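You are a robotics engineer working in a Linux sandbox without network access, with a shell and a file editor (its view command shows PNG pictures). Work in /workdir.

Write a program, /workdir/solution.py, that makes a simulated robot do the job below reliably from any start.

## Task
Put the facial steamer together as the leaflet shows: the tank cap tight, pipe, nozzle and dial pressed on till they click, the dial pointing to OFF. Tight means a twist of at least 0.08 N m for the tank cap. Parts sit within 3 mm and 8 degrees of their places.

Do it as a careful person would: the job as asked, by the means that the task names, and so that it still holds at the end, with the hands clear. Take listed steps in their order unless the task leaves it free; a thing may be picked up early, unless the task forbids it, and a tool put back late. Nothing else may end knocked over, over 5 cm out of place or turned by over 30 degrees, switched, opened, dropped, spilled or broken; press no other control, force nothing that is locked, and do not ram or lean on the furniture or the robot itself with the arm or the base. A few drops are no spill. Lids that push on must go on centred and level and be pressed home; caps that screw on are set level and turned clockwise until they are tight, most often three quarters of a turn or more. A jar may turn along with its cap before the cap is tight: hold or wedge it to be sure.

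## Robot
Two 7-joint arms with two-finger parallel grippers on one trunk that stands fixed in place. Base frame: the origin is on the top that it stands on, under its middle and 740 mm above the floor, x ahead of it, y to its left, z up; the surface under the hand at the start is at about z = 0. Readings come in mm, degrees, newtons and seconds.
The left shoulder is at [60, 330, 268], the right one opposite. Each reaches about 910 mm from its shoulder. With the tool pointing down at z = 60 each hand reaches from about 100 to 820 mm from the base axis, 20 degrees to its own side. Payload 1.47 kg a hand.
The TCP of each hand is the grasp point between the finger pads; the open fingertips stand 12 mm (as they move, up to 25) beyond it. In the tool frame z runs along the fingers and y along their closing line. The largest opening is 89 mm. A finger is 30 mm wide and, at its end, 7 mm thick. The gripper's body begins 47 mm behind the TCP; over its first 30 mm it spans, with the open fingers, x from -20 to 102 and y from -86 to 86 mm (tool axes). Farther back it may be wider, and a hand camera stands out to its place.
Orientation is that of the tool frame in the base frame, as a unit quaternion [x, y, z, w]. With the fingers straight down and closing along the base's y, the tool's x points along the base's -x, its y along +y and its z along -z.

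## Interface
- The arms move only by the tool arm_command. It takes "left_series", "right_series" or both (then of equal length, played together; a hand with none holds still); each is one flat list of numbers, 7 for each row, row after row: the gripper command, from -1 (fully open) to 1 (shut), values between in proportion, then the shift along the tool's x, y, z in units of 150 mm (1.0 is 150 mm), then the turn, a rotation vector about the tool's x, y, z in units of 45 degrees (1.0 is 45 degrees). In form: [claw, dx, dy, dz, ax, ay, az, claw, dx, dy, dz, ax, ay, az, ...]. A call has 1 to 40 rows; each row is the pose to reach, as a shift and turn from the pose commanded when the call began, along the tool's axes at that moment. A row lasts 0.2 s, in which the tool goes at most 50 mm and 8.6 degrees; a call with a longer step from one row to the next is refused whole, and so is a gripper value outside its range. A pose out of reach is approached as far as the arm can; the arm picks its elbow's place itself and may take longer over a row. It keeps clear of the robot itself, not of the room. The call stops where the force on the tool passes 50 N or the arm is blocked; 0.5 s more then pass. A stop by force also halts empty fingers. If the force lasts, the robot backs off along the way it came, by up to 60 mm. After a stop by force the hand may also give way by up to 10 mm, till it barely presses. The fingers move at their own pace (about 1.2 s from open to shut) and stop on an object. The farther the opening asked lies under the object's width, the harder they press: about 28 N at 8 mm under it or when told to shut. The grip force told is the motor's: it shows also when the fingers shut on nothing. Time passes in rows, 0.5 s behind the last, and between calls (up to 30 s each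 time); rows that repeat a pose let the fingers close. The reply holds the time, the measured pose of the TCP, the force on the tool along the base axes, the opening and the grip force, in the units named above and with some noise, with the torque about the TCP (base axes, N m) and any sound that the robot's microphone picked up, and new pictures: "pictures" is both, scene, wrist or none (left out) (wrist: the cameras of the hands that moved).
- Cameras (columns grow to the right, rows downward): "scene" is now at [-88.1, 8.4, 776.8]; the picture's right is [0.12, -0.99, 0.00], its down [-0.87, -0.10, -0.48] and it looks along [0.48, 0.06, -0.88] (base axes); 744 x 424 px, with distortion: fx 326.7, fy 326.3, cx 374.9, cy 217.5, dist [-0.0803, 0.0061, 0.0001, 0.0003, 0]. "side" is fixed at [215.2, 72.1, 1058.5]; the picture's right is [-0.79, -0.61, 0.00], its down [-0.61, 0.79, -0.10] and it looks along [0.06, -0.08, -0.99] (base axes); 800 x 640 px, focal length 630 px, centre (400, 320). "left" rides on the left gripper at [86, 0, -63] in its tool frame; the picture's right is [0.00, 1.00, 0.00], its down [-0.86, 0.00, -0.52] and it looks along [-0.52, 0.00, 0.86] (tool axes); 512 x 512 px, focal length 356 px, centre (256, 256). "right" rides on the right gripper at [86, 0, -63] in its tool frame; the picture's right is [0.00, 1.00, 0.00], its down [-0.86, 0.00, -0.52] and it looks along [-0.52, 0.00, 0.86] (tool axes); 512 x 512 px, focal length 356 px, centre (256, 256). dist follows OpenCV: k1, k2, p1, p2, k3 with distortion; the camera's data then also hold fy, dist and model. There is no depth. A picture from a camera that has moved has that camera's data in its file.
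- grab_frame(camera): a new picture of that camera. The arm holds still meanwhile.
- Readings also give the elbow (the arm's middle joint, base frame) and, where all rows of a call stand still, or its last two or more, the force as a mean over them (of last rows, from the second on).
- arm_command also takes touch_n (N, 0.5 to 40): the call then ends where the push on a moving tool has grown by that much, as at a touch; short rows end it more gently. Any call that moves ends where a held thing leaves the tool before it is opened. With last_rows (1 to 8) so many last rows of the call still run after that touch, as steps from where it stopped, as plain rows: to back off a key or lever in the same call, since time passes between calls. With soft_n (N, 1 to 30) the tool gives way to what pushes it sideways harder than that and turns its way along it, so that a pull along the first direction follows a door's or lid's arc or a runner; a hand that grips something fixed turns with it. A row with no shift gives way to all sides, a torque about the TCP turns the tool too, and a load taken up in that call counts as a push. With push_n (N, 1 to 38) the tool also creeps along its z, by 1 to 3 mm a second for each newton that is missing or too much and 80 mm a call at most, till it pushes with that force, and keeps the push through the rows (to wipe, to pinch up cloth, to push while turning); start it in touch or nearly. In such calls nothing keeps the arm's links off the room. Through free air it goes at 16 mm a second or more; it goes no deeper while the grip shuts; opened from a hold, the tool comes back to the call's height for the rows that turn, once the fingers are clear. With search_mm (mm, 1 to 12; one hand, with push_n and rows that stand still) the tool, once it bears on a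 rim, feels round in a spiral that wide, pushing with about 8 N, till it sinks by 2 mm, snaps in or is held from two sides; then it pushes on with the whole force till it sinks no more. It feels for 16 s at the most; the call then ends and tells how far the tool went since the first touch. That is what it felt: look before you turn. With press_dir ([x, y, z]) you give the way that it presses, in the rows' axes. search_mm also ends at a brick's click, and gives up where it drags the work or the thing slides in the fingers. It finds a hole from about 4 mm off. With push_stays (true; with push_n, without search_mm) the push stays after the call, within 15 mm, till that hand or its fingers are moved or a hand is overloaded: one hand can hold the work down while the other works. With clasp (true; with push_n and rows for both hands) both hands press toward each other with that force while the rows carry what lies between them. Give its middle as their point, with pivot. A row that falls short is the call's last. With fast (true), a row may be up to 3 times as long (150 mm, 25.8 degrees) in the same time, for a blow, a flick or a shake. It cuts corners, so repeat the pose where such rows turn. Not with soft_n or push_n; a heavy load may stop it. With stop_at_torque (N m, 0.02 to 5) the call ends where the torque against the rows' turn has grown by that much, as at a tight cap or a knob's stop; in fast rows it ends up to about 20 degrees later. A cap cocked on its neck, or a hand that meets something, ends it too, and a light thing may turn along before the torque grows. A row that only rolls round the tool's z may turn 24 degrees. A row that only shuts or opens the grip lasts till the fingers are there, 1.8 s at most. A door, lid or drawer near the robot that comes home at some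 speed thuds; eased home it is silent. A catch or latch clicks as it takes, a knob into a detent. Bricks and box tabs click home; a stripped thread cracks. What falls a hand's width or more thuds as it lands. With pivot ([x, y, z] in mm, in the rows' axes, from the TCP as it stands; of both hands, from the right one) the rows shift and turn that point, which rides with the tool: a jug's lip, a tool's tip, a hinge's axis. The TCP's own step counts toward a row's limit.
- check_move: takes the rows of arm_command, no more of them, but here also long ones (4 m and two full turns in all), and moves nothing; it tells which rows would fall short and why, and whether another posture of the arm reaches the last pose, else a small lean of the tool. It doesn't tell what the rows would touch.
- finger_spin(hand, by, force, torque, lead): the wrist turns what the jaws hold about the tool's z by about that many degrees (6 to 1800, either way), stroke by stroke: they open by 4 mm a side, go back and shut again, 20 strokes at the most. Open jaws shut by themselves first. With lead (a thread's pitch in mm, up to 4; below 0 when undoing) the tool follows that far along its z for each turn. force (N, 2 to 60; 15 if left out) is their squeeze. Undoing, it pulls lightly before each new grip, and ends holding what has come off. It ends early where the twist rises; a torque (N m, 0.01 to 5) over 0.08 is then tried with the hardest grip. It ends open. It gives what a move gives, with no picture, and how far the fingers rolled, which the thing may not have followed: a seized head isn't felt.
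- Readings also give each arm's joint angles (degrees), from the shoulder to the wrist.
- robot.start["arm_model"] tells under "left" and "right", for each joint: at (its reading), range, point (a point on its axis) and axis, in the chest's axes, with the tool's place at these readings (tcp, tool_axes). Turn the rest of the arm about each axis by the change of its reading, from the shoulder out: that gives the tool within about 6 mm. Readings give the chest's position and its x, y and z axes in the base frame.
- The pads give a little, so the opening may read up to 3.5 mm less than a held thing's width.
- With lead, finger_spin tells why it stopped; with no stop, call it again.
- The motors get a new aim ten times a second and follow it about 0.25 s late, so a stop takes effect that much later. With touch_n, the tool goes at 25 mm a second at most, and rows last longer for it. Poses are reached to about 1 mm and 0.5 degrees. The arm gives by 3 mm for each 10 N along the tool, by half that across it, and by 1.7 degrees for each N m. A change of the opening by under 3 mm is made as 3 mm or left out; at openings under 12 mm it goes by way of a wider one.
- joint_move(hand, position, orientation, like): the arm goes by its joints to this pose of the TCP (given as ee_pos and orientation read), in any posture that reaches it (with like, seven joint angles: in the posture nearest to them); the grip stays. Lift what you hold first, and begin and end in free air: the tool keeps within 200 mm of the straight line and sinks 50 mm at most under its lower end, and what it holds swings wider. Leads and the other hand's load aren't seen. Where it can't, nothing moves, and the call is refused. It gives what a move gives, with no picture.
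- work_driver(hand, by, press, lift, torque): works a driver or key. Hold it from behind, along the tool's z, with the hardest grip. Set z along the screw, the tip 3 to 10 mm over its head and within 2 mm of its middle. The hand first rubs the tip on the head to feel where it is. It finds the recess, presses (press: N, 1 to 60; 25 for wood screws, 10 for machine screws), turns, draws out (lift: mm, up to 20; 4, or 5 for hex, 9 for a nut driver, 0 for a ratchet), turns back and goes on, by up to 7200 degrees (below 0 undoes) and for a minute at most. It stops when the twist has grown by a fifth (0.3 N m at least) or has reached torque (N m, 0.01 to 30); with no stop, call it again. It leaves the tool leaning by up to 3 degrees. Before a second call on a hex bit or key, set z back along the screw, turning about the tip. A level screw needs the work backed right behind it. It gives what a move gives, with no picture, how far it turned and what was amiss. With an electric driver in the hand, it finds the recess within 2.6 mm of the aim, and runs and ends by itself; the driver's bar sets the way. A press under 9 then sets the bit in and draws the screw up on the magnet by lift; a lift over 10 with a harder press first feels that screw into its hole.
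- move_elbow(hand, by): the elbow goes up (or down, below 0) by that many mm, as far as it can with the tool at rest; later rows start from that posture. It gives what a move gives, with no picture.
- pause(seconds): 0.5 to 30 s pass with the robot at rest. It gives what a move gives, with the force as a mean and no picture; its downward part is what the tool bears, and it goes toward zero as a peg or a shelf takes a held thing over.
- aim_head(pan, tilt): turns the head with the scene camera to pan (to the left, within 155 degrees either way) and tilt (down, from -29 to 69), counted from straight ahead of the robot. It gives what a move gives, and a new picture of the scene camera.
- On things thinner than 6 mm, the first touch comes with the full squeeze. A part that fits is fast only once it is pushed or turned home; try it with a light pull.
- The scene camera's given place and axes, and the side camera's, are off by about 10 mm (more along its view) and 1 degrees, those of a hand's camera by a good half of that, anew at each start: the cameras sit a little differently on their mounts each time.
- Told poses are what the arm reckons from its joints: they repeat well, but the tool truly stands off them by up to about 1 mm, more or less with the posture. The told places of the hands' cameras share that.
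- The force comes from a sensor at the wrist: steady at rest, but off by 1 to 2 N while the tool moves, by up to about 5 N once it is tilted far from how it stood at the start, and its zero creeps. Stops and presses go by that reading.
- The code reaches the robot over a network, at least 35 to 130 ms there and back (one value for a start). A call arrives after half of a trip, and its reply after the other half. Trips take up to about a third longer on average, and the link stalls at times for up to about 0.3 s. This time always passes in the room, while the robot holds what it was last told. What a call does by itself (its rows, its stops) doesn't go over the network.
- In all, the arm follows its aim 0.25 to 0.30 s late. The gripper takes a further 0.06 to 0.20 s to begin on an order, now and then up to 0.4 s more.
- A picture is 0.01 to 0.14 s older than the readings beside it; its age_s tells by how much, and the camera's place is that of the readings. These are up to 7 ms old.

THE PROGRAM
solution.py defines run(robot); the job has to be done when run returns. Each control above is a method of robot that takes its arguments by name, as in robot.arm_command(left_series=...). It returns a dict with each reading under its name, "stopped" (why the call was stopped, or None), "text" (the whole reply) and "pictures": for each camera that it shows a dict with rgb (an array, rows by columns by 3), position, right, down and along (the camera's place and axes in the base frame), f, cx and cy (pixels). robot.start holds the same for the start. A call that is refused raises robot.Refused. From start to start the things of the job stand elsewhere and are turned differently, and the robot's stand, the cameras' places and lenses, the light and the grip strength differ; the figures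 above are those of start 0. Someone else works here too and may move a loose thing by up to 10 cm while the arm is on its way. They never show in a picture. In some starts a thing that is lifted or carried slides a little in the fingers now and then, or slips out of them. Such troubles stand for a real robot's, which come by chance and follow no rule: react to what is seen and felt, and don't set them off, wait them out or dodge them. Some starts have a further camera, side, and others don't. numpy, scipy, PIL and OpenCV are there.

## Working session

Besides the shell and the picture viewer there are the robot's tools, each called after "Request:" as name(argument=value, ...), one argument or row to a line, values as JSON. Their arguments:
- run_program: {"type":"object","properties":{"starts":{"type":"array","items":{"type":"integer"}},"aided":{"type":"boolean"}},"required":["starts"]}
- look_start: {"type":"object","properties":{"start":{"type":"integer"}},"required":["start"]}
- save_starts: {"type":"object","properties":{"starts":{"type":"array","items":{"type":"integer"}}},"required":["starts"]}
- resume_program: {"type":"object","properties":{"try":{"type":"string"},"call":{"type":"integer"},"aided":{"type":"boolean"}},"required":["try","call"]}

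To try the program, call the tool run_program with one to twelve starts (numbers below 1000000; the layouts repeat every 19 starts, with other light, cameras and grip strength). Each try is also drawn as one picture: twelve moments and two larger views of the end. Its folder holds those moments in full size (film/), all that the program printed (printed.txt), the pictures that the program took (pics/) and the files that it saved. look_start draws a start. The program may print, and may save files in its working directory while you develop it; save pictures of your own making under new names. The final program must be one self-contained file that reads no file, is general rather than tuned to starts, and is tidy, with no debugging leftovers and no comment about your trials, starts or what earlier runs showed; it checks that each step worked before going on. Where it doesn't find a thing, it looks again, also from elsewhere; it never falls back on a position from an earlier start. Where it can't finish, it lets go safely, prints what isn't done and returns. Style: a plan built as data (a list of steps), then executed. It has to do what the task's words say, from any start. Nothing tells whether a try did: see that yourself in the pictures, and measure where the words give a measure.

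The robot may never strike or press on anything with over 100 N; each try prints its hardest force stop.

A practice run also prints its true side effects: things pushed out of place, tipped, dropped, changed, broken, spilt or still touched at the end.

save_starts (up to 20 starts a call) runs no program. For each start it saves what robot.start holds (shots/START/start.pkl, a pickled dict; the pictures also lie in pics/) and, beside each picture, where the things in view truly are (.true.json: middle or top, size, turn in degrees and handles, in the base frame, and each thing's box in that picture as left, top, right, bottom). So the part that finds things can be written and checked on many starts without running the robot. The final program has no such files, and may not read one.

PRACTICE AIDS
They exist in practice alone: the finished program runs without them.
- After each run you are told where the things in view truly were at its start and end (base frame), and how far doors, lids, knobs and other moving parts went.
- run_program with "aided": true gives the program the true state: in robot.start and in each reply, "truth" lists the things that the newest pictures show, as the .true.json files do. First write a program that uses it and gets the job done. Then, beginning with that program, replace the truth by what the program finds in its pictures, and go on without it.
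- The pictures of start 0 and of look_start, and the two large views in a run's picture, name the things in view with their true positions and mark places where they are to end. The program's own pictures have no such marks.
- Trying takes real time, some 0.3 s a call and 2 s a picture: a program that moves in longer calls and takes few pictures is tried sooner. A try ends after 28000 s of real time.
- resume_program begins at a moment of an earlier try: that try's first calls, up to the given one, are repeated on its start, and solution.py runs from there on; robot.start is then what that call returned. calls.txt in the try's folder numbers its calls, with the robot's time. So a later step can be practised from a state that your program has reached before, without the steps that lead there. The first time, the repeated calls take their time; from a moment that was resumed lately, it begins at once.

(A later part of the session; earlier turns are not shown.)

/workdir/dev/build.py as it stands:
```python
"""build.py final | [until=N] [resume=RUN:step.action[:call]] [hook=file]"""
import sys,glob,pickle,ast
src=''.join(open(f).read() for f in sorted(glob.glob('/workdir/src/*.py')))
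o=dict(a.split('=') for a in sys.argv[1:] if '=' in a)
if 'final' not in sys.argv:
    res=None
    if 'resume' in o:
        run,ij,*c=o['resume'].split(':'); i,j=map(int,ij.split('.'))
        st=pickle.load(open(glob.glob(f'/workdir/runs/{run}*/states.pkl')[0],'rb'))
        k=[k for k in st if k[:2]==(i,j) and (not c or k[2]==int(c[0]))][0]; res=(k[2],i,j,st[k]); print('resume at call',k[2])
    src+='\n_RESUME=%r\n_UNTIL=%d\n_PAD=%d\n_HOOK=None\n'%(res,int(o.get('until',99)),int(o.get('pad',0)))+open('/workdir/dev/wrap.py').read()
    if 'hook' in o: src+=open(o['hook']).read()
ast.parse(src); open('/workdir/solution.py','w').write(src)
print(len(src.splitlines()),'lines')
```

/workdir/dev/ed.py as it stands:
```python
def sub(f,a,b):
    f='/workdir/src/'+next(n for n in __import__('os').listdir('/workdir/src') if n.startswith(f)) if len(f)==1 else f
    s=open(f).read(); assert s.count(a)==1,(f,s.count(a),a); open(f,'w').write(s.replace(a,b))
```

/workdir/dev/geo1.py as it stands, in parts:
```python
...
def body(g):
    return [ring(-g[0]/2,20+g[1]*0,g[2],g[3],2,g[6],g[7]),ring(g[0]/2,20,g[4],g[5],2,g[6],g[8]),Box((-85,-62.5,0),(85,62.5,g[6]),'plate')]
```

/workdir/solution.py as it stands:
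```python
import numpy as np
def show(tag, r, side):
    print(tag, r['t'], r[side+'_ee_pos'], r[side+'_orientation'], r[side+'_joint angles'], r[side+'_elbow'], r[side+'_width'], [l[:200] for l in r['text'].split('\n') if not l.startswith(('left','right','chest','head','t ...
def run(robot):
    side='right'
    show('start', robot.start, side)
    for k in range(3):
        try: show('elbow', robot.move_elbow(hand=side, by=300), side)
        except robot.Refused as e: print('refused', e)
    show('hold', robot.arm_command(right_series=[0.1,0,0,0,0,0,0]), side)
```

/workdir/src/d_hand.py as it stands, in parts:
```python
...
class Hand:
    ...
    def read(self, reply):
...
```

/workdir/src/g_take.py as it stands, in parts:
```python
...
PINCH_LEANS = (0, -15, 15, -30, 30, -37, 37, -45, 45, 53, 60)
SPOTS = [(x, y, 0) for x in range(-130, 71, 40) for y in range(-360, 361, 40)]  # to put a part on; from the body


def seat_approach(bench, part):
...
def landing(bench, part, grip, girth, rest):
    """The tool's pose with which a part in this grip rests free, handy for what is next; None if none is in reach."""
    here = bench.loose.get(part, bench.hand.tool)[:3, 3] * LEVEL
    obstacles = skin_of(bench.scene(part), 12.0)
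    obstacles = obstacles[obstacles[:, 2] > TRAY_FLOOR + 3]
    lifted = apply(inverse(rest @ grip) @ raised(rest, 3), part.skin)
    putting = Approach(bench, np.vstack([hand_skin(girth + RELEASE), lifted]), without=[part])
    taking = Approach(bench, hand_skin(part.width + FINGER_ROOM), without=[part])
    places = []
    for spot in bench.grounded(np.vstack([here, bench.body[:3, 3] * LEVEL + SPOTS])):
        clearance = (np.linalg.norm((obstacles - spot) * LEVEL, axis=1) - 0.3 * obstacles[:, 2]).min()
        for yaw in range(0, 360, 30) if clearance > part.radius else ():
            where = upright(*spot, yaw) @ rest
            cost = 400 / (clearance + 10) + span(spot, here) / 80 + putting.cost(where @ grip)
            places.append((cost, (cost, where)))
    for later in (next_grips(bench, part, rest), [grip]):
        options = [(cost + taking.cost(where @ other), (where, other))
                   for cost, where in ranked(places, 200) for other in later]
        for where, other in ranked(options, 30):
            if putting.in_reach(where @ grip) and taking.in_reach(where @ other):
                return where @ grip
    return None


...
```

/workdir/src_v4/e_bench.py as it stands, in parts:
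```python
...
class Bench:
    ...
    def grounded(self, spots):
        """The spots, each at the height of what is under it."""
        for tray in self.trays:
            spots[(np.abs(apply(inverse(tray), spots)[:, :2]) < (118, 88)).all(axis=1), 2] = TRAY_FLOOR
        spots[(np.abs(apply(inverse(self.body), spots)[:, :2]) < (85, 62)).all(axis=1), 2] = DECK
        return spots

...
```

```bash
cd /workdir && cat src/f_find.py src/b_things.py
```

```text
# ----------------------------------------------------------------------------
# Finding the body, and setting the cameras true by it
# ----------------------------------------------------------------------------

ASTRAY = 130.0                          # how far from its last place a thing is looked for first
CLEAR, SURE, LIKELY = 0.75, 0.6, 0.48   # the support that needs no second look, that finds, and that confirms a thing
HEAD_AIMS = ((0, 63), (0, 63), (-30, 63), (30, 63), (0, 45))
WORK_AREA = (280, -60)
CALIBRATION_VIEWS = (  # the TCP's height, the wrist's angle, and how far to the side of the body the camera looks
    (175, -80, 35), (175, 80, -35), (130, 0, 45), (130, 0, -45))


def best(sightings, support, shown=0.55):
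    """The sighting with the most evidence, of those with enough support that show enough of the thing."""
    return max((s for s in sightings if s.support >= support and s.shown >= shown),
               key=lambda s: s.evidence, default=None)


def on_table(where):
    return upright(*where[:2, 3], 0, bearing(where[:, 0]))


def scan_body(bench, view, reach, sweep, lifts=(0,), slack=(8, 8, 1, 0, 0, 5)):
    """The body within reach and sweep of its last pose; where the camera is not yet true it may seem lifted."""
    thing = Thing("assembly", BODY.model + bench.assembly(bench.mounted), 60, BODY.height)
    rests = [rest for lift in lifts for rest in turns(upright(0, 0, lift, bearing(bench.body[:, 0])), sweep, 3, 72)]
    guesses = scan(view, thing, rests, patch(bench.body[:3, 3], reach, BODY.grain), BODY.grain)
    return best([refine([view], thing.model, guess, [], slack, 6) for guess in guesses], SURE, 0.4)


def see_body(bench, view):
    """Brings the body's pose up to date; tells whether the hand can go on as planned."""
    last = on_table(bench.body)
    found = refine([view], BODY.model + bench.assembly(bench.mounted), last, [], (2, 2, 0.2, 0, 0, 2), 6)
    if found.shown < 0.15:
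        return True
    if found.support < CLEAR:
        found = best(filter(None, [found, scan_body(bench, view, 20, 20)]), LIKELY, 0)
    if found is None:
        refind_body(bench)
        return False
    bench.body = found.pose
    return alike(last, found.pose, 4, 4)


def refind_body(bench):
    for height, wrist in ((230, 0), (LOOKOUT, 0), (LOOKOUT, 80), (LOOKOUT, -80)):
        view = bench.overlook(bench.body[:3, 3] + UP * DECK, height, wrist)
        found = view and scan_body(bench, view, ASTRAY + 20, 120)
        if found:
            bench.body = found.pose
            return
    raise Trouble("the body is not to be seen")


def shot_of_body(bench, height, wrist, aside, reach, sweep):
    """One of the shots that solve_mount takes; None if the hand does not get there or does not see the body."""
    hand = bench.hand
    goals = [hand.overlooking(bench.body[:3, 3] + UP * DECK, height + rise, wrist) @ pose((0, aside, 0))
             for rise in (0, 40) if height + rise <= LOOKOUT]
    goal = next((goal for goal in goals if bench.leeway(goal) > 0 and hand.reaches(hand.path([goal], 4))), None)
    if goal is None:
        return None
    hand.opening = FULL_OPENING
    hand.move(goal)
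    view = hand.look()
    found = scan_body(bench, view, reach, sweep, (-12, 0, 12), (10, 10, 10, 1, 1, 5))
    if found is None:
        return None
    bench.body = on_table(found.pose)
    hand.white = hand.white * colour_cast(view, found.pose)
    return view, hand.wrist, found.pose


def colour_cast(view, body):
    """The colour that the body's white deck has in a view."""
    colour = np.linalg.solve(CHANNELS, view.colour(apply(body, patch((0, 0), 60, 5) + UP * DECK)))
    return colour / colour.mean()


def calibrate(bench, hand):
    """Finds how a hand's camera sits on its wrist, from views of the body all round."""
    bench.use(hand)
    for wrist in (0, 0, 60, -60):
        hand.rise(LOOKOUT)
        shots = [shot_of_body(bench, LOOKOUT, wrist, 0, ASTRAY + 20, 90)]
        if shots[0]:
            shots += [shot_of_body(bench, *view, 30, 16) for view in CALIBRATION_VIEWS]
        shots = [shot for shot in shots if shot]
        if len(shots) >= 4:
            mount, body, support = solve_mount(shots, hand.mount)
            if support > SURE:
                hand.mount, hand.calibrated, bench.body = mount, True, body
                return


def head_view(bench, pan, tilt):
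    picture = bench.robot.aim_head(pan=pan, tilt=tilt)["pictures"]["scene"]
    return View(picture, told_camera(picture))


def find_leaflet(bench):
    """The pose of the leaflet behind the body; if it is not to be seen, as near a one as leaves room to work."""
    behind = bench.body[:3, 3] + (280, 0, 0)
    for tilt in (55, 45):
        view = head_view(bench, bearing(behind), tilt)
        guesses = scan(view, LEAFLET, turns(spun(-90), 70, LEAFLET.grain, 250), patch(behind, 220, 8), LEAFLET.grain)
        found = best([refine([view], LEAFLET.model, guess, [], (20, 20, 0, 0, 0, 10), 6) for guess in guesses], LIKELY)
        if found:
            return found.pose
    return upright(*behind - (60, 0, 0), -90)


def body_guesses(bench):
    """Poses at which the head camera makes out the body, the likeliest of each picture first."""
    spots = patch(WORK_AREA, 420, 5)
    spots = spots[np.abs(spots[:, 0] - WORK_AREA[0]) < 200]
    for pan, tilt in HEAD_AIMS:
        view = head_view(bench, pan, tilt)
        sightings = [refine([view], BODY.model, guess, [], (20, 20, 10, 0, 0, 10))
                     for guess in scan(view, BODY, turns(ORIGIN, 360, 9, 110), spots, 5)]
        yield from ranked([(-s.support, on_table(s.pose)) for s in sightings if s.support > LIKELY], 2)
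        park_both(bench)


def park_both(bench, _=None):
    for hand in bench.hands:
        bench.park(hand)


def find_body(bench, _):
    """Finds the body, and sets the camera of each hand that is near enough to work on it."""
    for guess in body_guesses(bench):
        bench.body, bench.workspace = guess, Box(*guess[:3, 3] + WORKSPACE)
        park_both(bench)
        bench.leaflet = find_leaflet(bench)
        near = [hand for hand in bench.hands if span(guess[:, 3], hand.base) < 510]
        for hand in near:
            calibrate(bench, hand)
        if any(hand.calibrated for hand in near):
            return
    raise Trouble("the body is not to be seen")


# ----------------------------------------------------------------------------
# Finding the loose things
# ----------------------------------------------------------------------------

CROSS = np.array([(0, 0, 0), (1, 0, 0), (-1, 0, 0), (0, 1, 0), (0, -1, 0)]) / 3  # in a part's widths
SEATED_SLACK = (1, 1, 1, 4, 4)


def scan_tray(bench, view, centre):
    guesses = scan(view, TRAY, turns(ORIGIN, TRAY.period, TRAY.grain, 110), patch(centre, 200, TRAY.grain), TRAY.grain)
    found = best([refine([view], TRAY.model, guess, placed(BODY.model, bench.body), (20, 20, 0, 0, 0, 10), 6)
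                  for guess in guesses if gap(guess, bench.body) > 120], LIKELY)
    if found:
        bench.trays = [tray for tray in bench.trays if gap(tray, found.pose) > 150] + [found.pose]
    return found


def fit_part(bench, views, part, guess):
    """The part's pose near a guess; it has no support where the colour is wrong or another part stands."""
    slack = (5, 5, 2 * (len(views) > 1), 0, 0, 20 if part.period else 0)
    if lies(guess):
        slack = (5, 5, 3, 6, 6, 15)
    elif bench.in_seat(part, guess):
        slack = SEATED_SLACK + slack[5:]
    found = refine(views, part.model, guess, bench.scene(), slack)
    middle = apply(found.pose, part.middle)
    taken = any(span(middle, apply(where, other.middle)) < 0.7 * (part.radius + other.radius)
                for other, where in bench.loose.items() if other is not part)
    if taken or not any(view.tinted(middle + CROSS * part.width, part.tints) for view in views):
        found.support = 0.0
    return found


def scan_part(bench, view, part, centre, reach, falls=()):
    """Sightings of a part within reach of a point, upright or fallen in one of these ways."""
    guesses = []
    for tilt, roll in ((0, 0), *falls):
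        rest = part.resting(tilt, roll)
        step = part.grain * (1.4 if lies(rest) else 1)
        spots = bench.grounded(patch(centre, reach, step))
        middles = spots + apply(rest, part.middle)
        open_to_view = cast(placed(LEAFLET.model, bench.leaflet), view.eye, middles - view.eye)[0] > 1
        spots = spots[open_to_view & view.tinted(middles[:, None] + CROSS * part.width, part.tints)]
        rests = turns(rest, 360, step, part.height / 2) if lies(rest) else turns(rest, part.period, step, 24)
        guesses += scan(view, part, rests, spots, step)
    return [fit_part(bench, [view], part, guess) for guess in guesses]


def study(bench, part, guesses):
    """Looks from three sides for a part at or near guesses that lie at one place; tells whether it is there."""
    middle, height = apply(guesses[0], part.middle), max(part.top(guesses[0]) + 60, 150)
    views = [view for wrist in (-80, 0, 80) if (view := bench.overlook(middle, height, wrist))]

    def best_fit(poses, support):
        poses = poses + [where @ pose(2 * part.middle, (180, 0, 0)) for where in poses if not part.reversible]
        return best([fit_part(bench, views, part, where) for where in poses], support) if views else None

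    found = best_fit(guesses, LIKELY)
    if found is None or found.support < CLEAR:
        sightings = [sighting for view in views for sighting in scan_part(bench, view, part, middle, 45, part.falls)]
        nearby = best_fit(ranked([(-s.evidence, s.pose) for s in sightings if s.support > LIKELY], 4), SURE)
        found = best(filter(None, (found, nearby)), LIKELY)
    if found:
        note(bench, views[-1], part, fit_part(bench, views, part, found.pose).pose)
    return found is not None


def note(bench, view, part, where):
    """Records a loose part's pose. The dial keeps the yaw that it had until its mark is read anew."""
    if part is DIAL and stands(where):
        where = upright(*where[:3, 3], bearing(bench.loose.get(DIAL, where)[:, 0]))
        marked = read_mark(view, where)
        where = where if marked is None else marked
    bench.loose[part] = where


def track(bench, view, part):
    """Brings a loose part's pose up to date; tells whether it is found, or is out of the view's sight."""
    last = bench.loose[part]
    there = fit_part(bench, [view], part, last)
    if there.shown < 0.5 or (not stands(last) and there.support > LIKELY):
        return True
    found = (best([there], SURE, 0) or best(scan_part(bench, view, part, last[:3, 3], ASTRAY), SURE)
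             or best([there], LIKELY, 0))
    if found:
        note(bench, view, part, found.pose)
    return found is not None


def track_round(bench, view, part):
    """Tracks a part and its neighbours; tells whether all stand where they stood. Forgets the part if it is gone."""
    known = {other: where for other, where in bench.loose.items() if gap(where, bench.loose[part]) < 200}
    if part not in [other for other in PARTS if other in known and track(bench, view, other)]:
        del bench.loose[part]
        return False
    stayed = all(alike(where, bench.loose[other], 5, 12 if other is part else 360) for other, where in known.items())
    if not stayed:
        scan_tray(bench, view, bench.loose[part][:3, 3])
    return stayed


def find_parts(bench, _):
    """Looks for a tray on either side of the body and for the parts in them, and then for any part still missing."""
    places = [bench.body[:3, 3] * LEVEL + (0, side * 290, 0) for side in (bench.hand.outward, -bench.hand.outward)]
    for wrist, place in product((0, 80, -80), places):
        view = bench.overlook(place, LOOKOUT, wrist) if bench.missing() else None
        tray = view and scan_tray(bench, view, place)
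        view = tray and bench.overlook(tray.pose[:3, 3], 220, wrist)
        for part in bench.missing() if view else ():
            neutral = part.tints <= {"white", "dark"}
            found = best(scan_part(bench, view, part, tray.pose[:3, 3], 140), CLEAR if neutral else SURE)
            if found:
                note(bench, view, part, found.pose)
    for part in bench.missing():
        hunt(bench, part)


def hunt(bench, part):
    """Looks all over the table for a part that may have fallen, first under the hand."""
    seat, here, tried = SEATS[part], bench.hand.tool[:3, 3] * LEVEL, []
    grid = [bench.body[:3, 3] * LEVEL + (x, y, 0) for x in (-80, 120) for y in range(-460, 461, 230)]
    for wrist, point in product((0, 90, -90), [here] + sorted(grid, key=lambda point: span(point, here))):
        view = bench.overlook(point, LOOKOUT, wrist)
        if view is None:
            continue
        sightings = scan_part(bench, view, part, point, 220, part.falls)
        sightings += [fit_part(bench, [view], part, bench.body @ seat.pose(foot))
                      for foot in np.arange(seat.foot, seat.mouth + 1, 4.0)]
        guesses = ranked([(-s.support, s.pose) for s in sightings if s.support > LIKELY and s.shown > 0.4], 6)
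        middles = [apply(guess, part.middle) for guess in guesses]
        for middle in middles:
            if all(span(middle, other) > 20 for other in tried):
                tried.append(middle)
                if study(bench, part, list(compress(guesses, [span(middle, other) < 30 for other in middles]))):
                    return
    raise Trouble(f"the {part.name} is not to be seen")


# ----------------------------------------------------------------------------
# The things of the job. Each has its origin under its middle, on its own axis.
# ----------------------------------------------------------------------------

@dataclass(frozen=True, eq=False)
class Thing:
    name: str
    model: list
    radius: float           # of the circle round its footprint
    height: float
    period: float = 0.0     # the turn after which it looks the same; 0 for a round thing
    grain: float = 1.5      # how finely a picture has to be scanned for it
    width: float = 0.0      # between the fingers
    flank: tuple = ()       # the heights between which it is that wide
    grip: float = 0.0       # the height of the fingertips on it when it is set on
    yaws: tuple = tuple(range(0, 360, 15))  # of the hand on it
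    hollow: float = 0.0     # the opening with which the fingertips press on its top
    falls: tuple = ((90, 0), (180, 0))      # tilt and roll of the ways it can rest after a fall, on its side first
    reversible: bool = False                # whether its ends are alike

    @cached_property
    def skin(self):
        return skin_of(self.model, 3.0)

    @property
    def tints(self):
        return {solid.tint for solid, _ in self.model}

    @property
    def middle(self):
        return UP * self.height / 2

    def top(self, where):
        return apply(where, self.skin)[:, 2].max()

    def resting(self, tilt=0.0, roll=0.0):
        """Its pose on a floor at height zero, with its middle over the origin."""
        rest = tipped(tilt) @ pose(-self.middle, (0, 0, roll))
        return raised(rest, -apply(rest, self.skin)[:, 2].min())


def ring(outer, inner, low, high, tint, at, bevel=2.0):
    return turned([(outer, low), (outer, high), (inner + bevel, high), (inner, high - bevel), (inner, low)],
                  tint, pose(at))


def peg(radius, height, tint):
    return turned([(0, 0), (radius - 1, 0), (radius, 1), (radius, height - 1), (radius - 1, height), (0, height)], tint)


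TRAY_FLOOR = 4.0
DECK = 45.0
WELL, SOCKET, SHAFT = (-42, 22, 0), (44, 22, 0), (0, -37, 0)

TRAY = Thing("tray", block((-119, -89, 2), (119, 89, 13), tint="grey", trust=0.2), 150, 14, period=180, grain=8)
TRAY_SOLIDS = block((-120, -90, 0), (120, 90, TRAY_FLOOR)) + [wall for side in (-1, 1) for wall in (
    block((-120, side * 85, 0), (120, side * 90, 14)) + block((side * 115, -90, 0), (side * 120, 90, 14)))]
BODY = Thing("body",
             block((-85, -62.5, 0), (85, 62.5, DECK), tint="white", trust=0.1)
             + ring(31.5, 26.4, DECK, 63, "pink", WELL)
             + ring(11.5, 8.3, DECK, 53, "dark", WELL, bevel=1.5)
             + ring(21, 15.3, DECK, 62, "pink", SOCKET)
             + turned([(3, DECK), (3, 56), (0, 56)], "white", pose(SHAFT), trust=0.3),
             106, 63, period=360, grain=3)
LEAFLET = Thing("leaflet", placed(block((-210, 0, 0), (210, 2, 297), tint="white", trust=0.1),
                                  pose((0, -92, 0), (-27, 0, 0))), 230, 265, period=360, grain=10)
FILTER = Thing("filter", peg(8, 30, "dark"),
               8, 30, width=16, flank=(2, 28), grip=19.5, falls=((90, 0),), reversible=True)
TANK = Thing("tank",
             turned([(12, 0), (26, 0), (26, 76), (14, 85), (14, 96.8), (13, 98), (0, 98)], "blue"),
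             26, 98, grain=2, width=52, flank=(5, 72), grip=50, falls=((90, 0),))
CAP = Thing("cap",
            turned([(0, 14), (14.5, 14), (14.5, 0), (18, 0), (18, 16), (17, 17), (0, 17)], "white"),
            18, 17, width=36, flank=(1, 16), grip=5.5)
PIPE = Thing("pipe",
             turned([(10, 0), (15, 0), (15, 99), (14, 100), (11.5, 100), (10, 98.5), (10, 0)], "white")
             + turned([(15, 82), (20, 82), (20, 86), (15, 86)], "pink"),
             20, 100, grain=2, width=30, flank=(5, 78), grip=87, hollow=14, falls=((86.5, 0), (180, 0)))
BASKET = Thing("basket",
               turned([(0, 0), (8.8, 0), (9.8, 1), (9.8, 18.2), (14.5, 18.2), (14.5, 28), (7.6, 28), (6, 26.4), (6, 3),
                       (0, 3)], "green"),
               14.5, 28, width=29, flank=(18, 28), grip=19.5, falls=((75, 0), (180, 0)))
WICK = Thing("wick", peg(5.8, 37, "yellow"),
             6, 37, width=12, flank=(2, 35), grip=26.5, falls=((90, 0),), reversible=True)
NOZZLE = Thing("nozzle",
               turned([(15.3, 0), (20, 0), (20, 50.3), (18.5, 56.5), (14.1, 62), (7.5, 65.5), (0, 66.5)], "pink",
                      smooth=True)
               + turned([(10.9, 0), (14.6, 34.8), (0, 34.8)], "pink", pose((0, 0, 47.5), (68, 0, 0))),
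               20, 66, period=360, grain=2, width=40, flank=(2, 50), grip=25, yaws=(90, 270),
               falls=((90, 10), (90, 170)))
DIAL = Thing("dial",
             turned([(0, 11), (3.3, 11), (3.3, 0), (12, 0), (12, 16), (11, 17), (0, 17)], "pink"),
             12, 17, width=24, flank=(1, 16), grip=3, yaws=tuple(np.arange(0, 360, 7.5)))
PARTS = [TANK, NOZZLE, PIPE, BASKET, DIAL, WICK, FILTER, CAP]  # the most telling looks first


LEANS = (0, -8, 8, -15, 15, -22, 22, -30, 30, -38, 38, -46, 46, -54, 54)
STROKE = 125.0  # the wrist's angle at either end of a stroke on the cap


@dataclass(frozen=True)
class Seat:
    """Where a part belongs on the body."""
    spot: tuple
    foot: float             # the height of its underside when it is home
    mouth: float            # the height at which it begins to enter
    onto: tuple = ()        # the parts that it goes on, in or over
    push: float = 8.0       # the push with which it is set on
    clicks: bool = False
    aimed: bool = False     # whether it has to point the way that the body does
    leans: tuple = LEANS    # those that the hand may have when it sets the part on
    wrist: float = 0.0      # the angle that the wrist had best have then

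    def pose(self, foot=None):
        return upright(*self.spot[:2], self.foot if foot is None else foot)


SEATS = {
    FILTER: Seat(WELL, 45, 53, push=14),
    TANK: Seat(WELL, 45, 63, (FILTER,)),
    CAP: Seat(WELL, 130, 143, (TANK,), leans=(0,), wrist=STROKE),
    PIPE: Seat(SOCKET, 45, 62, clicks=True),
    BASKET: Seat(SOCKET, 127, 145, (PIPE,)),
    WICK: Seat(SOCKET, 130, 155, (PIPE, BASKET)),
    NOZZLE: Seat(SOCKET, 131, 145, (PIPE, BASKET, WICK), push=14, clicks=True, aimed=True),
    DIAL: Seat(SHAFT, 45, 54, clicks=True, aimed=True),
}


# ----------------------------------------------------------------------------
# The gripper, in the tool frame, and its poses on a part, in the part's frame.
# A hand that leans by more than zero has its camera on the upper side.
# ----------------------------------------------------------------------------

FULL_OPENING = 88.8
FINGER_ROOM = 13.0          # how much wider than a part the fingers open to take it
RELEASE = 9.0               # and to let it go
SQUEEZE = 10.0              # how much narrower than a part they are told to shut
PAD_HALF_WIDTH, PAD_LENGTH = 15.0, 30.0
HAND_BODY = (block((-27, -52, -44), (27, 52, -80))
             + block((-38, -54, -80), (38, 54, -200))
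             + block((-56, -18, -82), (-38, 18, -118))
             + block((-50, -50, -200), (50, 50, -295))
             + block((70, -24, -56), (108, 24, -100))
             + block((38, -15, -95), (100, 15, -130)))


def fingertip(opening):
    """How far the fingertips stand beyond the TCP."""
    return float(np.interp(opening, (0, 12, 24, 36, 52, 70, 89), (24.4, 25.3, 25.2, 24.6, 22.7, 18.5, 12.3)))


def lowest_fingertip(tool, opening):
    """The height of the fingertips' lower end with the tool at this pose."""
    return apply(tool, [(side * PAD_HALF_WIDTH, 0, fingertip(opening)) for side in (-1, 1)])[:, 2].min()


def fingers(opening):
    tip, inner, half = fingertip(opening), opening / 2, PAD_HALF_WIDTH
    return [box for side in (-1, 1) for box in (
        block((-half, side * inner, tip), (half, side * (inner + 7), tip - 12))
        + block((-half, side * inner, tip - 12), (half, side * (inner + 13), tip - 55))
        + block((-11, side * (inner + 5), tip - 30), (11, side * (inner + 30), tip - 55))
        + block((-11, side * inner, tip - 55), (11, side * (0.7 * inner + 54), tip - 100)))]


@cache
def hand_skin(opening):
    return np.vstack([skin_of(fingers(opening), 4.0), skin_of(HAND_BODY, 9.0)])


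def touching(height, yaw, lean, opening, aside):
    """The lower end of the fingertips at this height, and this far to the side of the part's axis."""
    side = 1 if lean >= 0 else -1
    return (spun(yaw) @ pose((side * aside, 0, height)) @ tipped(180 + lean)
            @ pose((side * PAD_HALF_WIDTH, 0, -fingertip(opening))))


def straddling(height, yaw, lean, opening):
    """The pads on either side of the axis. The more the hand leans, the nearer the axis is to their corner."""
    aside = min(PAD_HALF_WIDTH, 3 / max(abs(math.tan(math.radians(lean))), 0.01))
    return touching(height, yaw, lean, opening, aside)


def gripping(part, yaw, lean):
    """The grip with which a part is set on."""
    return straddling(part.grip, yaw, lean, part.width)


def pressing(part, yaw, lean):
    """The fingertips on the middle of a part's top."""
    return touching(part.height, yaw, lean, part.hollow, 1.5 if lean else PAD_HALF_WIDTH)


def fits(part, grip):
    """Whether no more of a part than its flank is in the hand's way."""
    skin = apply(inverse(grip), part.skin)
    return not any(box.contains(skin).any() for box, _ in fingers(part.width + 2) + HAND_BODY)


def purchase(part, grip):
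    """The length of a part's flank that lies between the pads."""
    tip = fingertip(part.width)
    pads = Box((-PAD_HALF_WIDTH, -1, tip), (PAD_HALF_WIDTH, 1, tip - PAD_LENGTH))
    return int(pads.contains(apply(inverse(grip), UP * np.arange(*part.flank)[:, None])).sum())


def off_floor(grip, opening, rest, clearance):
    """The grip, drawn back so far that the fingertips clear the floor on which the part has this rest."""
    return inverse(rest) @ raised(rest @ grip, max(clearance - lowest_fingertip(rest @ grip, opening), 0))
```

```bash
cd /workdir && cat dev/ed.py && grep -n "SPOTS" -A3 src_v4/g_take.py | head -40; cat dev/t27.py dev/t29.py; cat dev/h_inj.py
```

```text
def sub(f,a,b):
    f='/workdir/src/'+next(n for n in __import__('os').listdir('/workdir/src') if n.startswith(f)) if len(f)==1 else f
    s=open(f).read(); assert s.count(a)==1,(f,s.count(a),a); open(f,'w').write(s.replace(a,b))
68:TRAY_SPOTS = [(x, y, 0) for x in range(-80, 81, 40) for y in (-45, 0, 45)]
69-
70-
71-def seat_approach(bench, part):
--
170:    for spot in bench.grounded(np.vstack([here, *(apply(tray, TRAY_SPOTS) for tray in bench.trays)])):
171-        clearance = (np.linalg.norm((obstacles - spot) * LEVEL, axis=1) - 0.3 * obstacles[:, 2]).min()
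172-        places += [(400 / (max(clearance, 0) + 10) + span(spot, here) / 80 + putting.cost(where @ grip), where)
173-                   for where in (upright(*spot, yaw) @ rest for yaw in range(0, 360, 30))]
# offline: can fallen parts be recovered?
exec(open('/workdir/dev/st.py').read())
from multiprocessing import Pool
Hand.reaches=lambda h,path: all(FOLDED-10<h.stretch(t)<STRETCHED for t in path)
def _use(b,h):
    if h is not b.hand:
        o=b.hand; aside=400+(b.body[1,3]-o.base[1])*o.outward
        o.tool=o.aim=o.from_polar(math.degrees(math.asin(np.clip(aside/320,.05,.85)))*o.outward,320,LOOKOUT); o.elbow=o.base+(-50,0,550); o.last_joint=0; b.hand=h
    return h
Bench.use=_use
TR=[]
def pick(b,part,grip,girth,rest):
    h=b.hand; w=b.loose.pop(part); h.tool=h.aim=raised(w@grip,15); h.last_joint=h.wrist_angle(h.tool); h.load=Load(part,inverse(grip),girth,rest)
    TR.append('%s%s %d>%d l%d'%(h.side[0],'E' if girth!=part.width else '',tilt_of(w),tilt_of(rest),180-tilt_of(h.tool))); return True
def put_down(b):
    h=b.hand; L=h.load; g=landing(b,L.part,inverse(L.pose),L.width,L.rest)
    if g is None: raise Trouble('no room')
    b.loose[L.part]=g@L.pose; h.load=None; h.tool=h.aim=h.from_polar(*h.polar(g)[:2],160); h.last_joint=0
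def study(*a): return True
RUNS=['035_start26','034_start3','034_start17','035_start10','035_start12']
def one(k):
    rng=np.random.default_rng(k); step=3+k%8; run=RUNS[(k//8)%len(RUNS)]
    b=bench_at(run,step,0); part=PLAN[step].part; b.hand.last_joint=b.hand.wrist_angle(b.hand.tool)
    a=b.loose.pop(part)[:3,3]; z=apply(b.body,SEATS[part].spot); sk=skin_of(b.scene(),4.0)
    from scipy.spatial import cKDTree
    tree=cKDTree(sk[sk[:,2]>4.5])
    while True:
        p=(a+max(rng.uniform(-.5,1),0)*(z-a)+rng.normal(0,55,3))*LEVEL; p=b.grounded(p[None])[0]
        w=upright(*p,rng.uniform(0,360))@part.resting(*part.falls[rng.choice(len(part.falls),p=[.75,.25] if len(part.falls)>1 else [1])])
        if p[2]<10 and tree.query(apply(w,part.skin))[0].min()>3 and p[0]>110 and all(span(p,h.base)>90 for h in b.hands) and all(span(p,x[:3,3])>q.radius for q,x in b.loose.items()): break
    b.loose[part]=w; TR.clear(); t=time.process_time()
    try: take(b,part); res='ok'
    except Trouble as e: res=str(e)
    return k,run,part.name,res,p[:2].round(),round(tilt_of(w)),round(tree.query(apply(w,part.skin))[0].min()),list(TR),round(time.process_time()-t)
if __name__=='__main__':
    with Pool(2) as P: R=P.map(one,range(int(sys.argv[1]),int(sys.argv[2])),1)
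    for r in R:
        if r[3]!='ok' or len(r[7])>3+(r[5]>150): print(r)
    print(sum(r[3]=='ok' for r in R),len(R),'mean picks',np.mean([len(r[7]) for r in R]),'cpu',np.mean([r[8] for r in R]),max(r[8] for r in R))
src=open('/workdir/dev/t27.py').read()
exec(src[:src.index("if __name__")])
_cr=Bench.can_reach; LOG=[]
def cr(b,goal):
    h=b.hand; stops=b.above(h.tool),b.above(goal),goal; P=h.path(stops); ok=_cr(b,goal)
    if h.load and not ok: LOG.append((goal[:3,3].round(),'lee now %.0f'%b.leeway(h.tool),np.array([b.leeway(t) for t in P]).round()[::2].astype(int).tolist(),'stretch',np.array([h.stretch(t) for t in P]).min().round()))
    return ok
Bench.can_reach=cr
for k in map(int,sys.argv[1:]):
    LOG.clear(); print(one(k)); print(len(LOG))
    for l in LOG[:3]+LOG[-2:]: print('  ',*l)

_play0=Hand.play
_INJ={}
def _play1(self,poses,**o):
    w=_who(); L=self.load
    if L and L.part in _INJ and 'bring>fly' in w and (('rise' in w)==(_INJ[L.part][0]=='rise')) and len(poses)>1:
        kind,u=_INJ.pop(L.part); k=int(u*(len(poses)-1))
        rows=poses[:k+3]; rows=rows+rows[-1:]*(k+6-len(rows))
        ser=np.array(self.series(rows)[self.side+'_series']).reshape(-1,7)
        ser[k:,0]=1-2*(L.width+7)/FULL_OPENING
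        self.read(self.robot.arm_command(**{self.side+'_series':ser.ravel().tolist()})); self.aim=self.tool
        print('!! INJECT drop',L.part.name,kind,'at',self.carried()[:3,3]); _TROUBLES.append(('DROP',L.part.name,kind))
        return _play0(self,[self.aim]*3)
    return _play0(self,poses,**o)
Hand.play=_play1
def _HOOK(p):
    rng=np.random.default_rng(int(abs(p.start['left_ee_pos'][0]*1000+p.start['right_ee_pos'][1]*10))+globals().get('_SEED',0))
    for k in rng.permutation(8)[:3]: _INJ[PARTS[k]]=(rng.choice(['rise','move']),rng.uniform(0,1))
    print('INJ',{q.name:v for q,v in _INJ.items()})
    _run(p)
```

```bash
cd /workdir && cat dev/wrap.py; nproc; free -g | head -2
```

```text
# ---- DEV WRAPPER ----
import sys as _sys, pickle as _pk, time as _time, traceback as _tb
np.set_printoptions(precision=1, suppress=True, linewidth=220)
_NAMES={'steamer leaflet':LEAFLET,'steamer body':BODY,'charcoal filter':FILTER,'water tank':TANK,'tank cap':CAP,'steam pipe':PIPE,'aroma basket':BASKET,'aroma wick':WICK,'swivel nozzle':NOZZLE,'dial knob':DIAL}
_BY={t.name:t for t in _NAMES.values()}
_TRUTH={}; _LOG=[]; _FITS=[]; _STATES={}; _P=[None]
def _tpose(t):
    p=upright(t['centre'][0],t['centre'][1],t['foot_top_z'][0],t['yaw'])
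    return p@pose((0,9,0)) if 'nozzle' in t['name'] else p
def _who(skip=2):
    f=_sys._getframe(skip); o=[]
    while f and f.f_code.co_name not in('run','_run'):
        n=f.f_code.co_name
        if not n.startswith(('_','<')) and n not in('play','call','carry_out','attempt') and [n]!=o[-1:]: o.append(n)
        f=f.f_back
    return '>'.join(reversed(o))
class _Proxy:
    def __init__(s,robot): s.r=robot; s.n=_RESUME[0] if _RESUME else 0; s.start=robot.start; s.Refused=robot.Refused; s.keep('start',{},robot.start); s.bench=None
    def keep(s,name,kw,rep):
        for t in rep.get('truth') or []:
            if t['name'] in _NAMES: _TRUTH[_NAMES[t['name']]]=t
        r=dict(rep); r['pictures']={k:{**p,'rgb':cv2.imencode('.png',np.asarray(p['rgb']),[16,1])[1]} for k,p in (rep.get('pictures') or {}).items()}
        _LOG.append((s.n,name,kw,r))
    def __getattr__(s,name):
        def call(**kw):
            try: rep=getattr(s.r,name)(**kw)
            except s.Refused as e:
                print('   REFUSED',name,_who(),str(e)[:200]); _LOG.append((s.n,name,kw,None)); raise
            s.n+=1
            s.keep(name,kw,rep)
            if name=='check_move':
                if 'short' in rep['text']: print('   check',_who()[-40:],rep['text'][:130])
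                elif not _STATES.get('okay'): _STATES['okay']=1; print('   check ok text:',rep['text'][:200])
                return rep
            side=next((k[:-7] for k in kw if k.endswith('_series')),kw.get('camera',kw.get('hand')))
            if side in('left','right'):
                T=pose(rep[side+'_ee_pos'],Rotation.from_quat(rep[side+'_orientation']).as_rotvec(degrees=True))
                extra=[l[:130] for l in rep['text'].split('\n') if not l.startswith(('left','right','chest','head','t:'))]
                if kw.get('pictures'): print('%d LOOK %s %s %s'%(s.n,side[0],_who(),T[:3,3]))
                else: print('%d t%.0f %s %s %s yaw%.0f j7 %.0f F%s T%s w%.1f'%(s.n,rep['t'],side[0],_who(),T[:3,3],yaw_of(T),rep[side+'_joint angles'][6],np.array(rep.get(side+'_mean force',rep[side+'_force'])),rep[side+'_ft_torque'],rep[side+'_width']),{k:v for k,v in kw.items() if k in('push_n','search_mm')} or '',extra or '')
            else: print(s.n,name,kw)
            return rep
        return call
_refine=refine
def _err(th,p):
    if th not in _TRUTH: return ''
    t=_TRUTH[th]
    if t['tilt']>3: return 'mid err%s TILT%d/%d'%((apply(p,th.middle)-t['centre']),t['tilt'],tilt_of(p))
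    g=_tpose(t); return 'err%s'%(p-g)[:3,3]+(' %.1f'%wrap(bearing(p[:,0])-bearing(g[:,0])) if th.period or th is DIAL else '')
def refine(views,model,guess,others,slack,reach=4.0,axes=ORIGIN):
    r=_refine(views,model,guess,others,slack,reach,axes)
    th=next((t for t in (*_NAMES.values(),TRAY,LEAFLET) if t.model is model),BODY if model[0][0] is BODY.model[0][0] else None)
    who=_who().split('>')[-3:]
    print('      fit %s %s %.2f/%.2f e%.0f at%s moved%s %s'%(th.name if th else 'stack','>'.join(who),r.support,r.shown,r.evidence,r.pose[:3,3],(r.pose-guess)[:3,3],_err(th,r.pose)))
    _FITS.append((_P[0].n,th and th.name,who,[v.camera for v in views],guess,slack,reach,r.pose,r.support,r.shown,_TRUTH.get(th),_P[0].bench.hand.white))
    return r
_see_held=see_held
def see_held(h,view):
    a=h.carried(); ok=_see_held(h,view); b=h.carried()
    print('      held',h.load.part.name,'before',_err(h.load.part,a),'after',_err(h.load.part,b),'SLIDE %.1f'%(a-b)[2,3] if abs((a-b)[2,3])>.1 else '')
    _FITS.append((_P[0].n,h.load.part.name,['held'],[view.camera],a,None,None,b,0,0,_TRUTH.get(h.load.part),h.white))
    if not ok: print('   SWUNG %.0f'%angle_between(a,b))
    return ok
_pick=pick
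def pick(bench,part,grip,girth,rest):
    t=bench.loose[part]@grip; h=bench.hand
    print('   PICK',part.name,h.side,'polar',h.polar(t),'stretch %.0f'%h.stretch(t),'leeway %.0f'%bench.leeway(t),'tilt %.0f->%.0f'%(tilt_of(bench.loose[part]),tilt_of(rest)),'purchase',purchase(part,grip),'cpu %.0f'%_time.process_time())
    return _pick(bench,part,grip,girth,rest)
_solve=solve_mount
def solve_mount(shots,mount):
    m,b,s=_solve(shots,mount); d=inverse(mount)@m
    print('   MOUNT',d[:3,3],turn_of(d).round(2).tolist(),'support %.2f'%s,'body err',(b-_tpose(_TRUTH[BODY]))[:2,3] if BODY in _TRUTH else b[:2,3])
    return m,b,s
_mark=read_mark
def read_mark(view,dial):
    m=_mark(view,dial)
    print('      mark',m if m is None else 'dial yaw %.1f'%bearing(m[:,0]),'true',_TRUTH.get(DIAL,{}).get('yaw'))
    return m
def _plain(v):
    if isinstance(v,Thing): return ('thing',v.name)
    if isinstance(v,Hand): return ('hand',v.side)
    if isinstance(v,Box): return ('box',[v.low.tolist(),v.high.tolist()])
    if isinstance(v,Load): return ('load',[_plain(x) for x in vars(v).values()])
    if isinstance(v,np.ndarray): return ('array',v.tolist())
    if isinstance(v,dict): return ('dict',[(_plain(k),_plain(x)) for k,x in v.items()])
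    if isinstance(v,(list,set)): return (type(v).__name__,[_plain(x) for x in v])
    return ('raw',v.item() if isinstance(v,np.generic) else v)
def _unplain(v,b):
    k,x=v
    return {'thing':lambda:_BY[x],'hand':lambda:b.hands[x=='right'],'array':lambda:np.array(x),'dict':lambda:{_unplain(p,b):_unplain(q,b) for p,q in x},'list':lambda:[_unplain(p,b) for p in x],'set':lambda:{_unplain(p,b) for p in x},'raw':lambda:x,'box':lambda:Box(*x),'load':lambda:Load(*[_unplain(p,b) for p in x])}[k]()
def _state(b): return [{k:_plain(v) for k,v in vars(o).items() if k not in('robot','hands')} for o in (b,*b.hands)]
def _restore(b,st):
    for o,d in zip((b,*b.hands),st):
        for k,v in d.items(): setattr(o,k,_unplain(v,b))
_init=Bench.__init__
def _init2(b,robot):
    _init(b,robot); robot.bench=b
    if _RESUME: _restore(b,_RESUME[3])
Bench.__init__=_init2
def _traced(i,j,f):
    def _g(bench,part):
        _STATES[i,j,_P[0].n]=_state(bench)
        print('== step %d.%d %s %s (call %d, cpu %.0f)'%(i,j,f.__name__,part.name,_P[0].n,_time.process_time()))
        if _TRUTH.get(part): print('      truth',_TRUTH[part]['centre'],_TRUTH[part]['yaw'],_TRUTH[part]['tilt'],_TRUTH[part]['foot_top_z'])
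        return f(bench,part)
    return _g
PLAN[:]=[Step(s.aim,s.part,tuple(_traced(i,j,f) for j,f in enumerate(s.actions) if not _RESUME or (i,j)>=_RESUME[1:3])) for i,s in enumerate(PLAN) if (not _RESUME or i>=_RESUME[1]) and i<=_UNTIL]
_run=run
def run(robot):
    _P[0]=p=_Proxy(robot)
    try:
        if _HOOK: _HOOK(p)
        else: _run(p)
    except Exception: print(_tb.format_exc()[-1500:])
    finally:
        _pk.dump((_LOG,_FITS),open('log.pkl','wb')); _pk.dump(_STATES,open('states.pkl','wb'))
        print('END calls',p.n,'cpu %.0f'%_time.process_time())
        if _PAD: print(' '*2600)
        if _PAD: print('TROUBLES',_TROUBLES)
_TROUBLES=[]
def _tinit(self,*a):
    Exception.__init__(self,*a); _TROUBLES.append((_P[0].n,a[0])); print('!! TROUBLE',a[0])
Trouble.__init__=_tinit
2
               total        used        free      shared  buff/cache   available
Mem:               3           0           3           0           0           3
```

```bash
cd /workdir && cp -r src src_v5 && python - <<'E'
exec(open('dev/ed.py').read())
sub('g',"""SPOTS = [(x, y, 0) for x in range(-130, 71, 40) for y in range(-360, 361, 40)]  # to put a part on; from the body
""","""SPOTS = [(x, y, 0) for x in range(-130, 71, 40) for y in range(-360, 361, 40)]  # to put a part on; from the body
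NEAREST = 125.0  # no part is put down nearer to the robot
""")
sub('g',"""    places = []
    for spot in bench.grounded(np.vstack([here, bench.body[:3, 3] * LEVEL + SPOTS])):
""","""    spots, places = bench.body[:3, 3] * LEVEL + SPOTS, []
    for spot in bench.grounded(np.vstack([here, spots[spots[:, 0] > NEAREST]])):
""")
E
time python dev/t29.py 32 72; python dev/build.py pad=1
```

```text
(32, '035_start12', 'filter', 'ok', array([179., 128.]), 90, 15, ['r 89>89 l0', 'r 89>89 l0', 'r 89>0 l52', 'r 0>0 l0'], 4)
7
   [ 158. -501.   31.] lee now 55 [55, 55, 93, 108, 61, 26, 0, -16, -18, -10, 7, 33, 50, 72, 100, 86, 76, 75] stretch 121.0
   [ 145. -528.   31.] lee now 55 [55, 55, 94, 113, 66, 30, 3, -13, -19, -16, -4, 14, 37, 66, 98, 82, 63, 54, 54] stretch 140.0
   [ 272. -352.   32.] lee now 55 [55, 55, 73, 88, 106, 109, 87, 68, 53, 41, 27, 3, -13, -20, -19, -14, -6, 11, 35, 35, 13] stretch 233.0
   [ 157. -534.   31.] lee now 55 [55, 55, 92, 108, 59, 22, -5, -23, -31, -28, -14, 7, 39, 75, 101, 118, 102, 102, 96] stretch 150.0
   [167.  70.  35.] lee now 23 [24, 59, 64, 67, 68, 70, 71, 67, 56, 23, -10, -6, 7] stretch 160.0
(72, '035_start12', 'filter', 'ok', array([230., -63.]), 90, 5, ['r 89>89 l0', 'r 89>0 l30', 'r 0>0 l0'], 3)
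0
2239 lines
real	0m7.802s
user	0m7.672s
sys	0m0.180s
```

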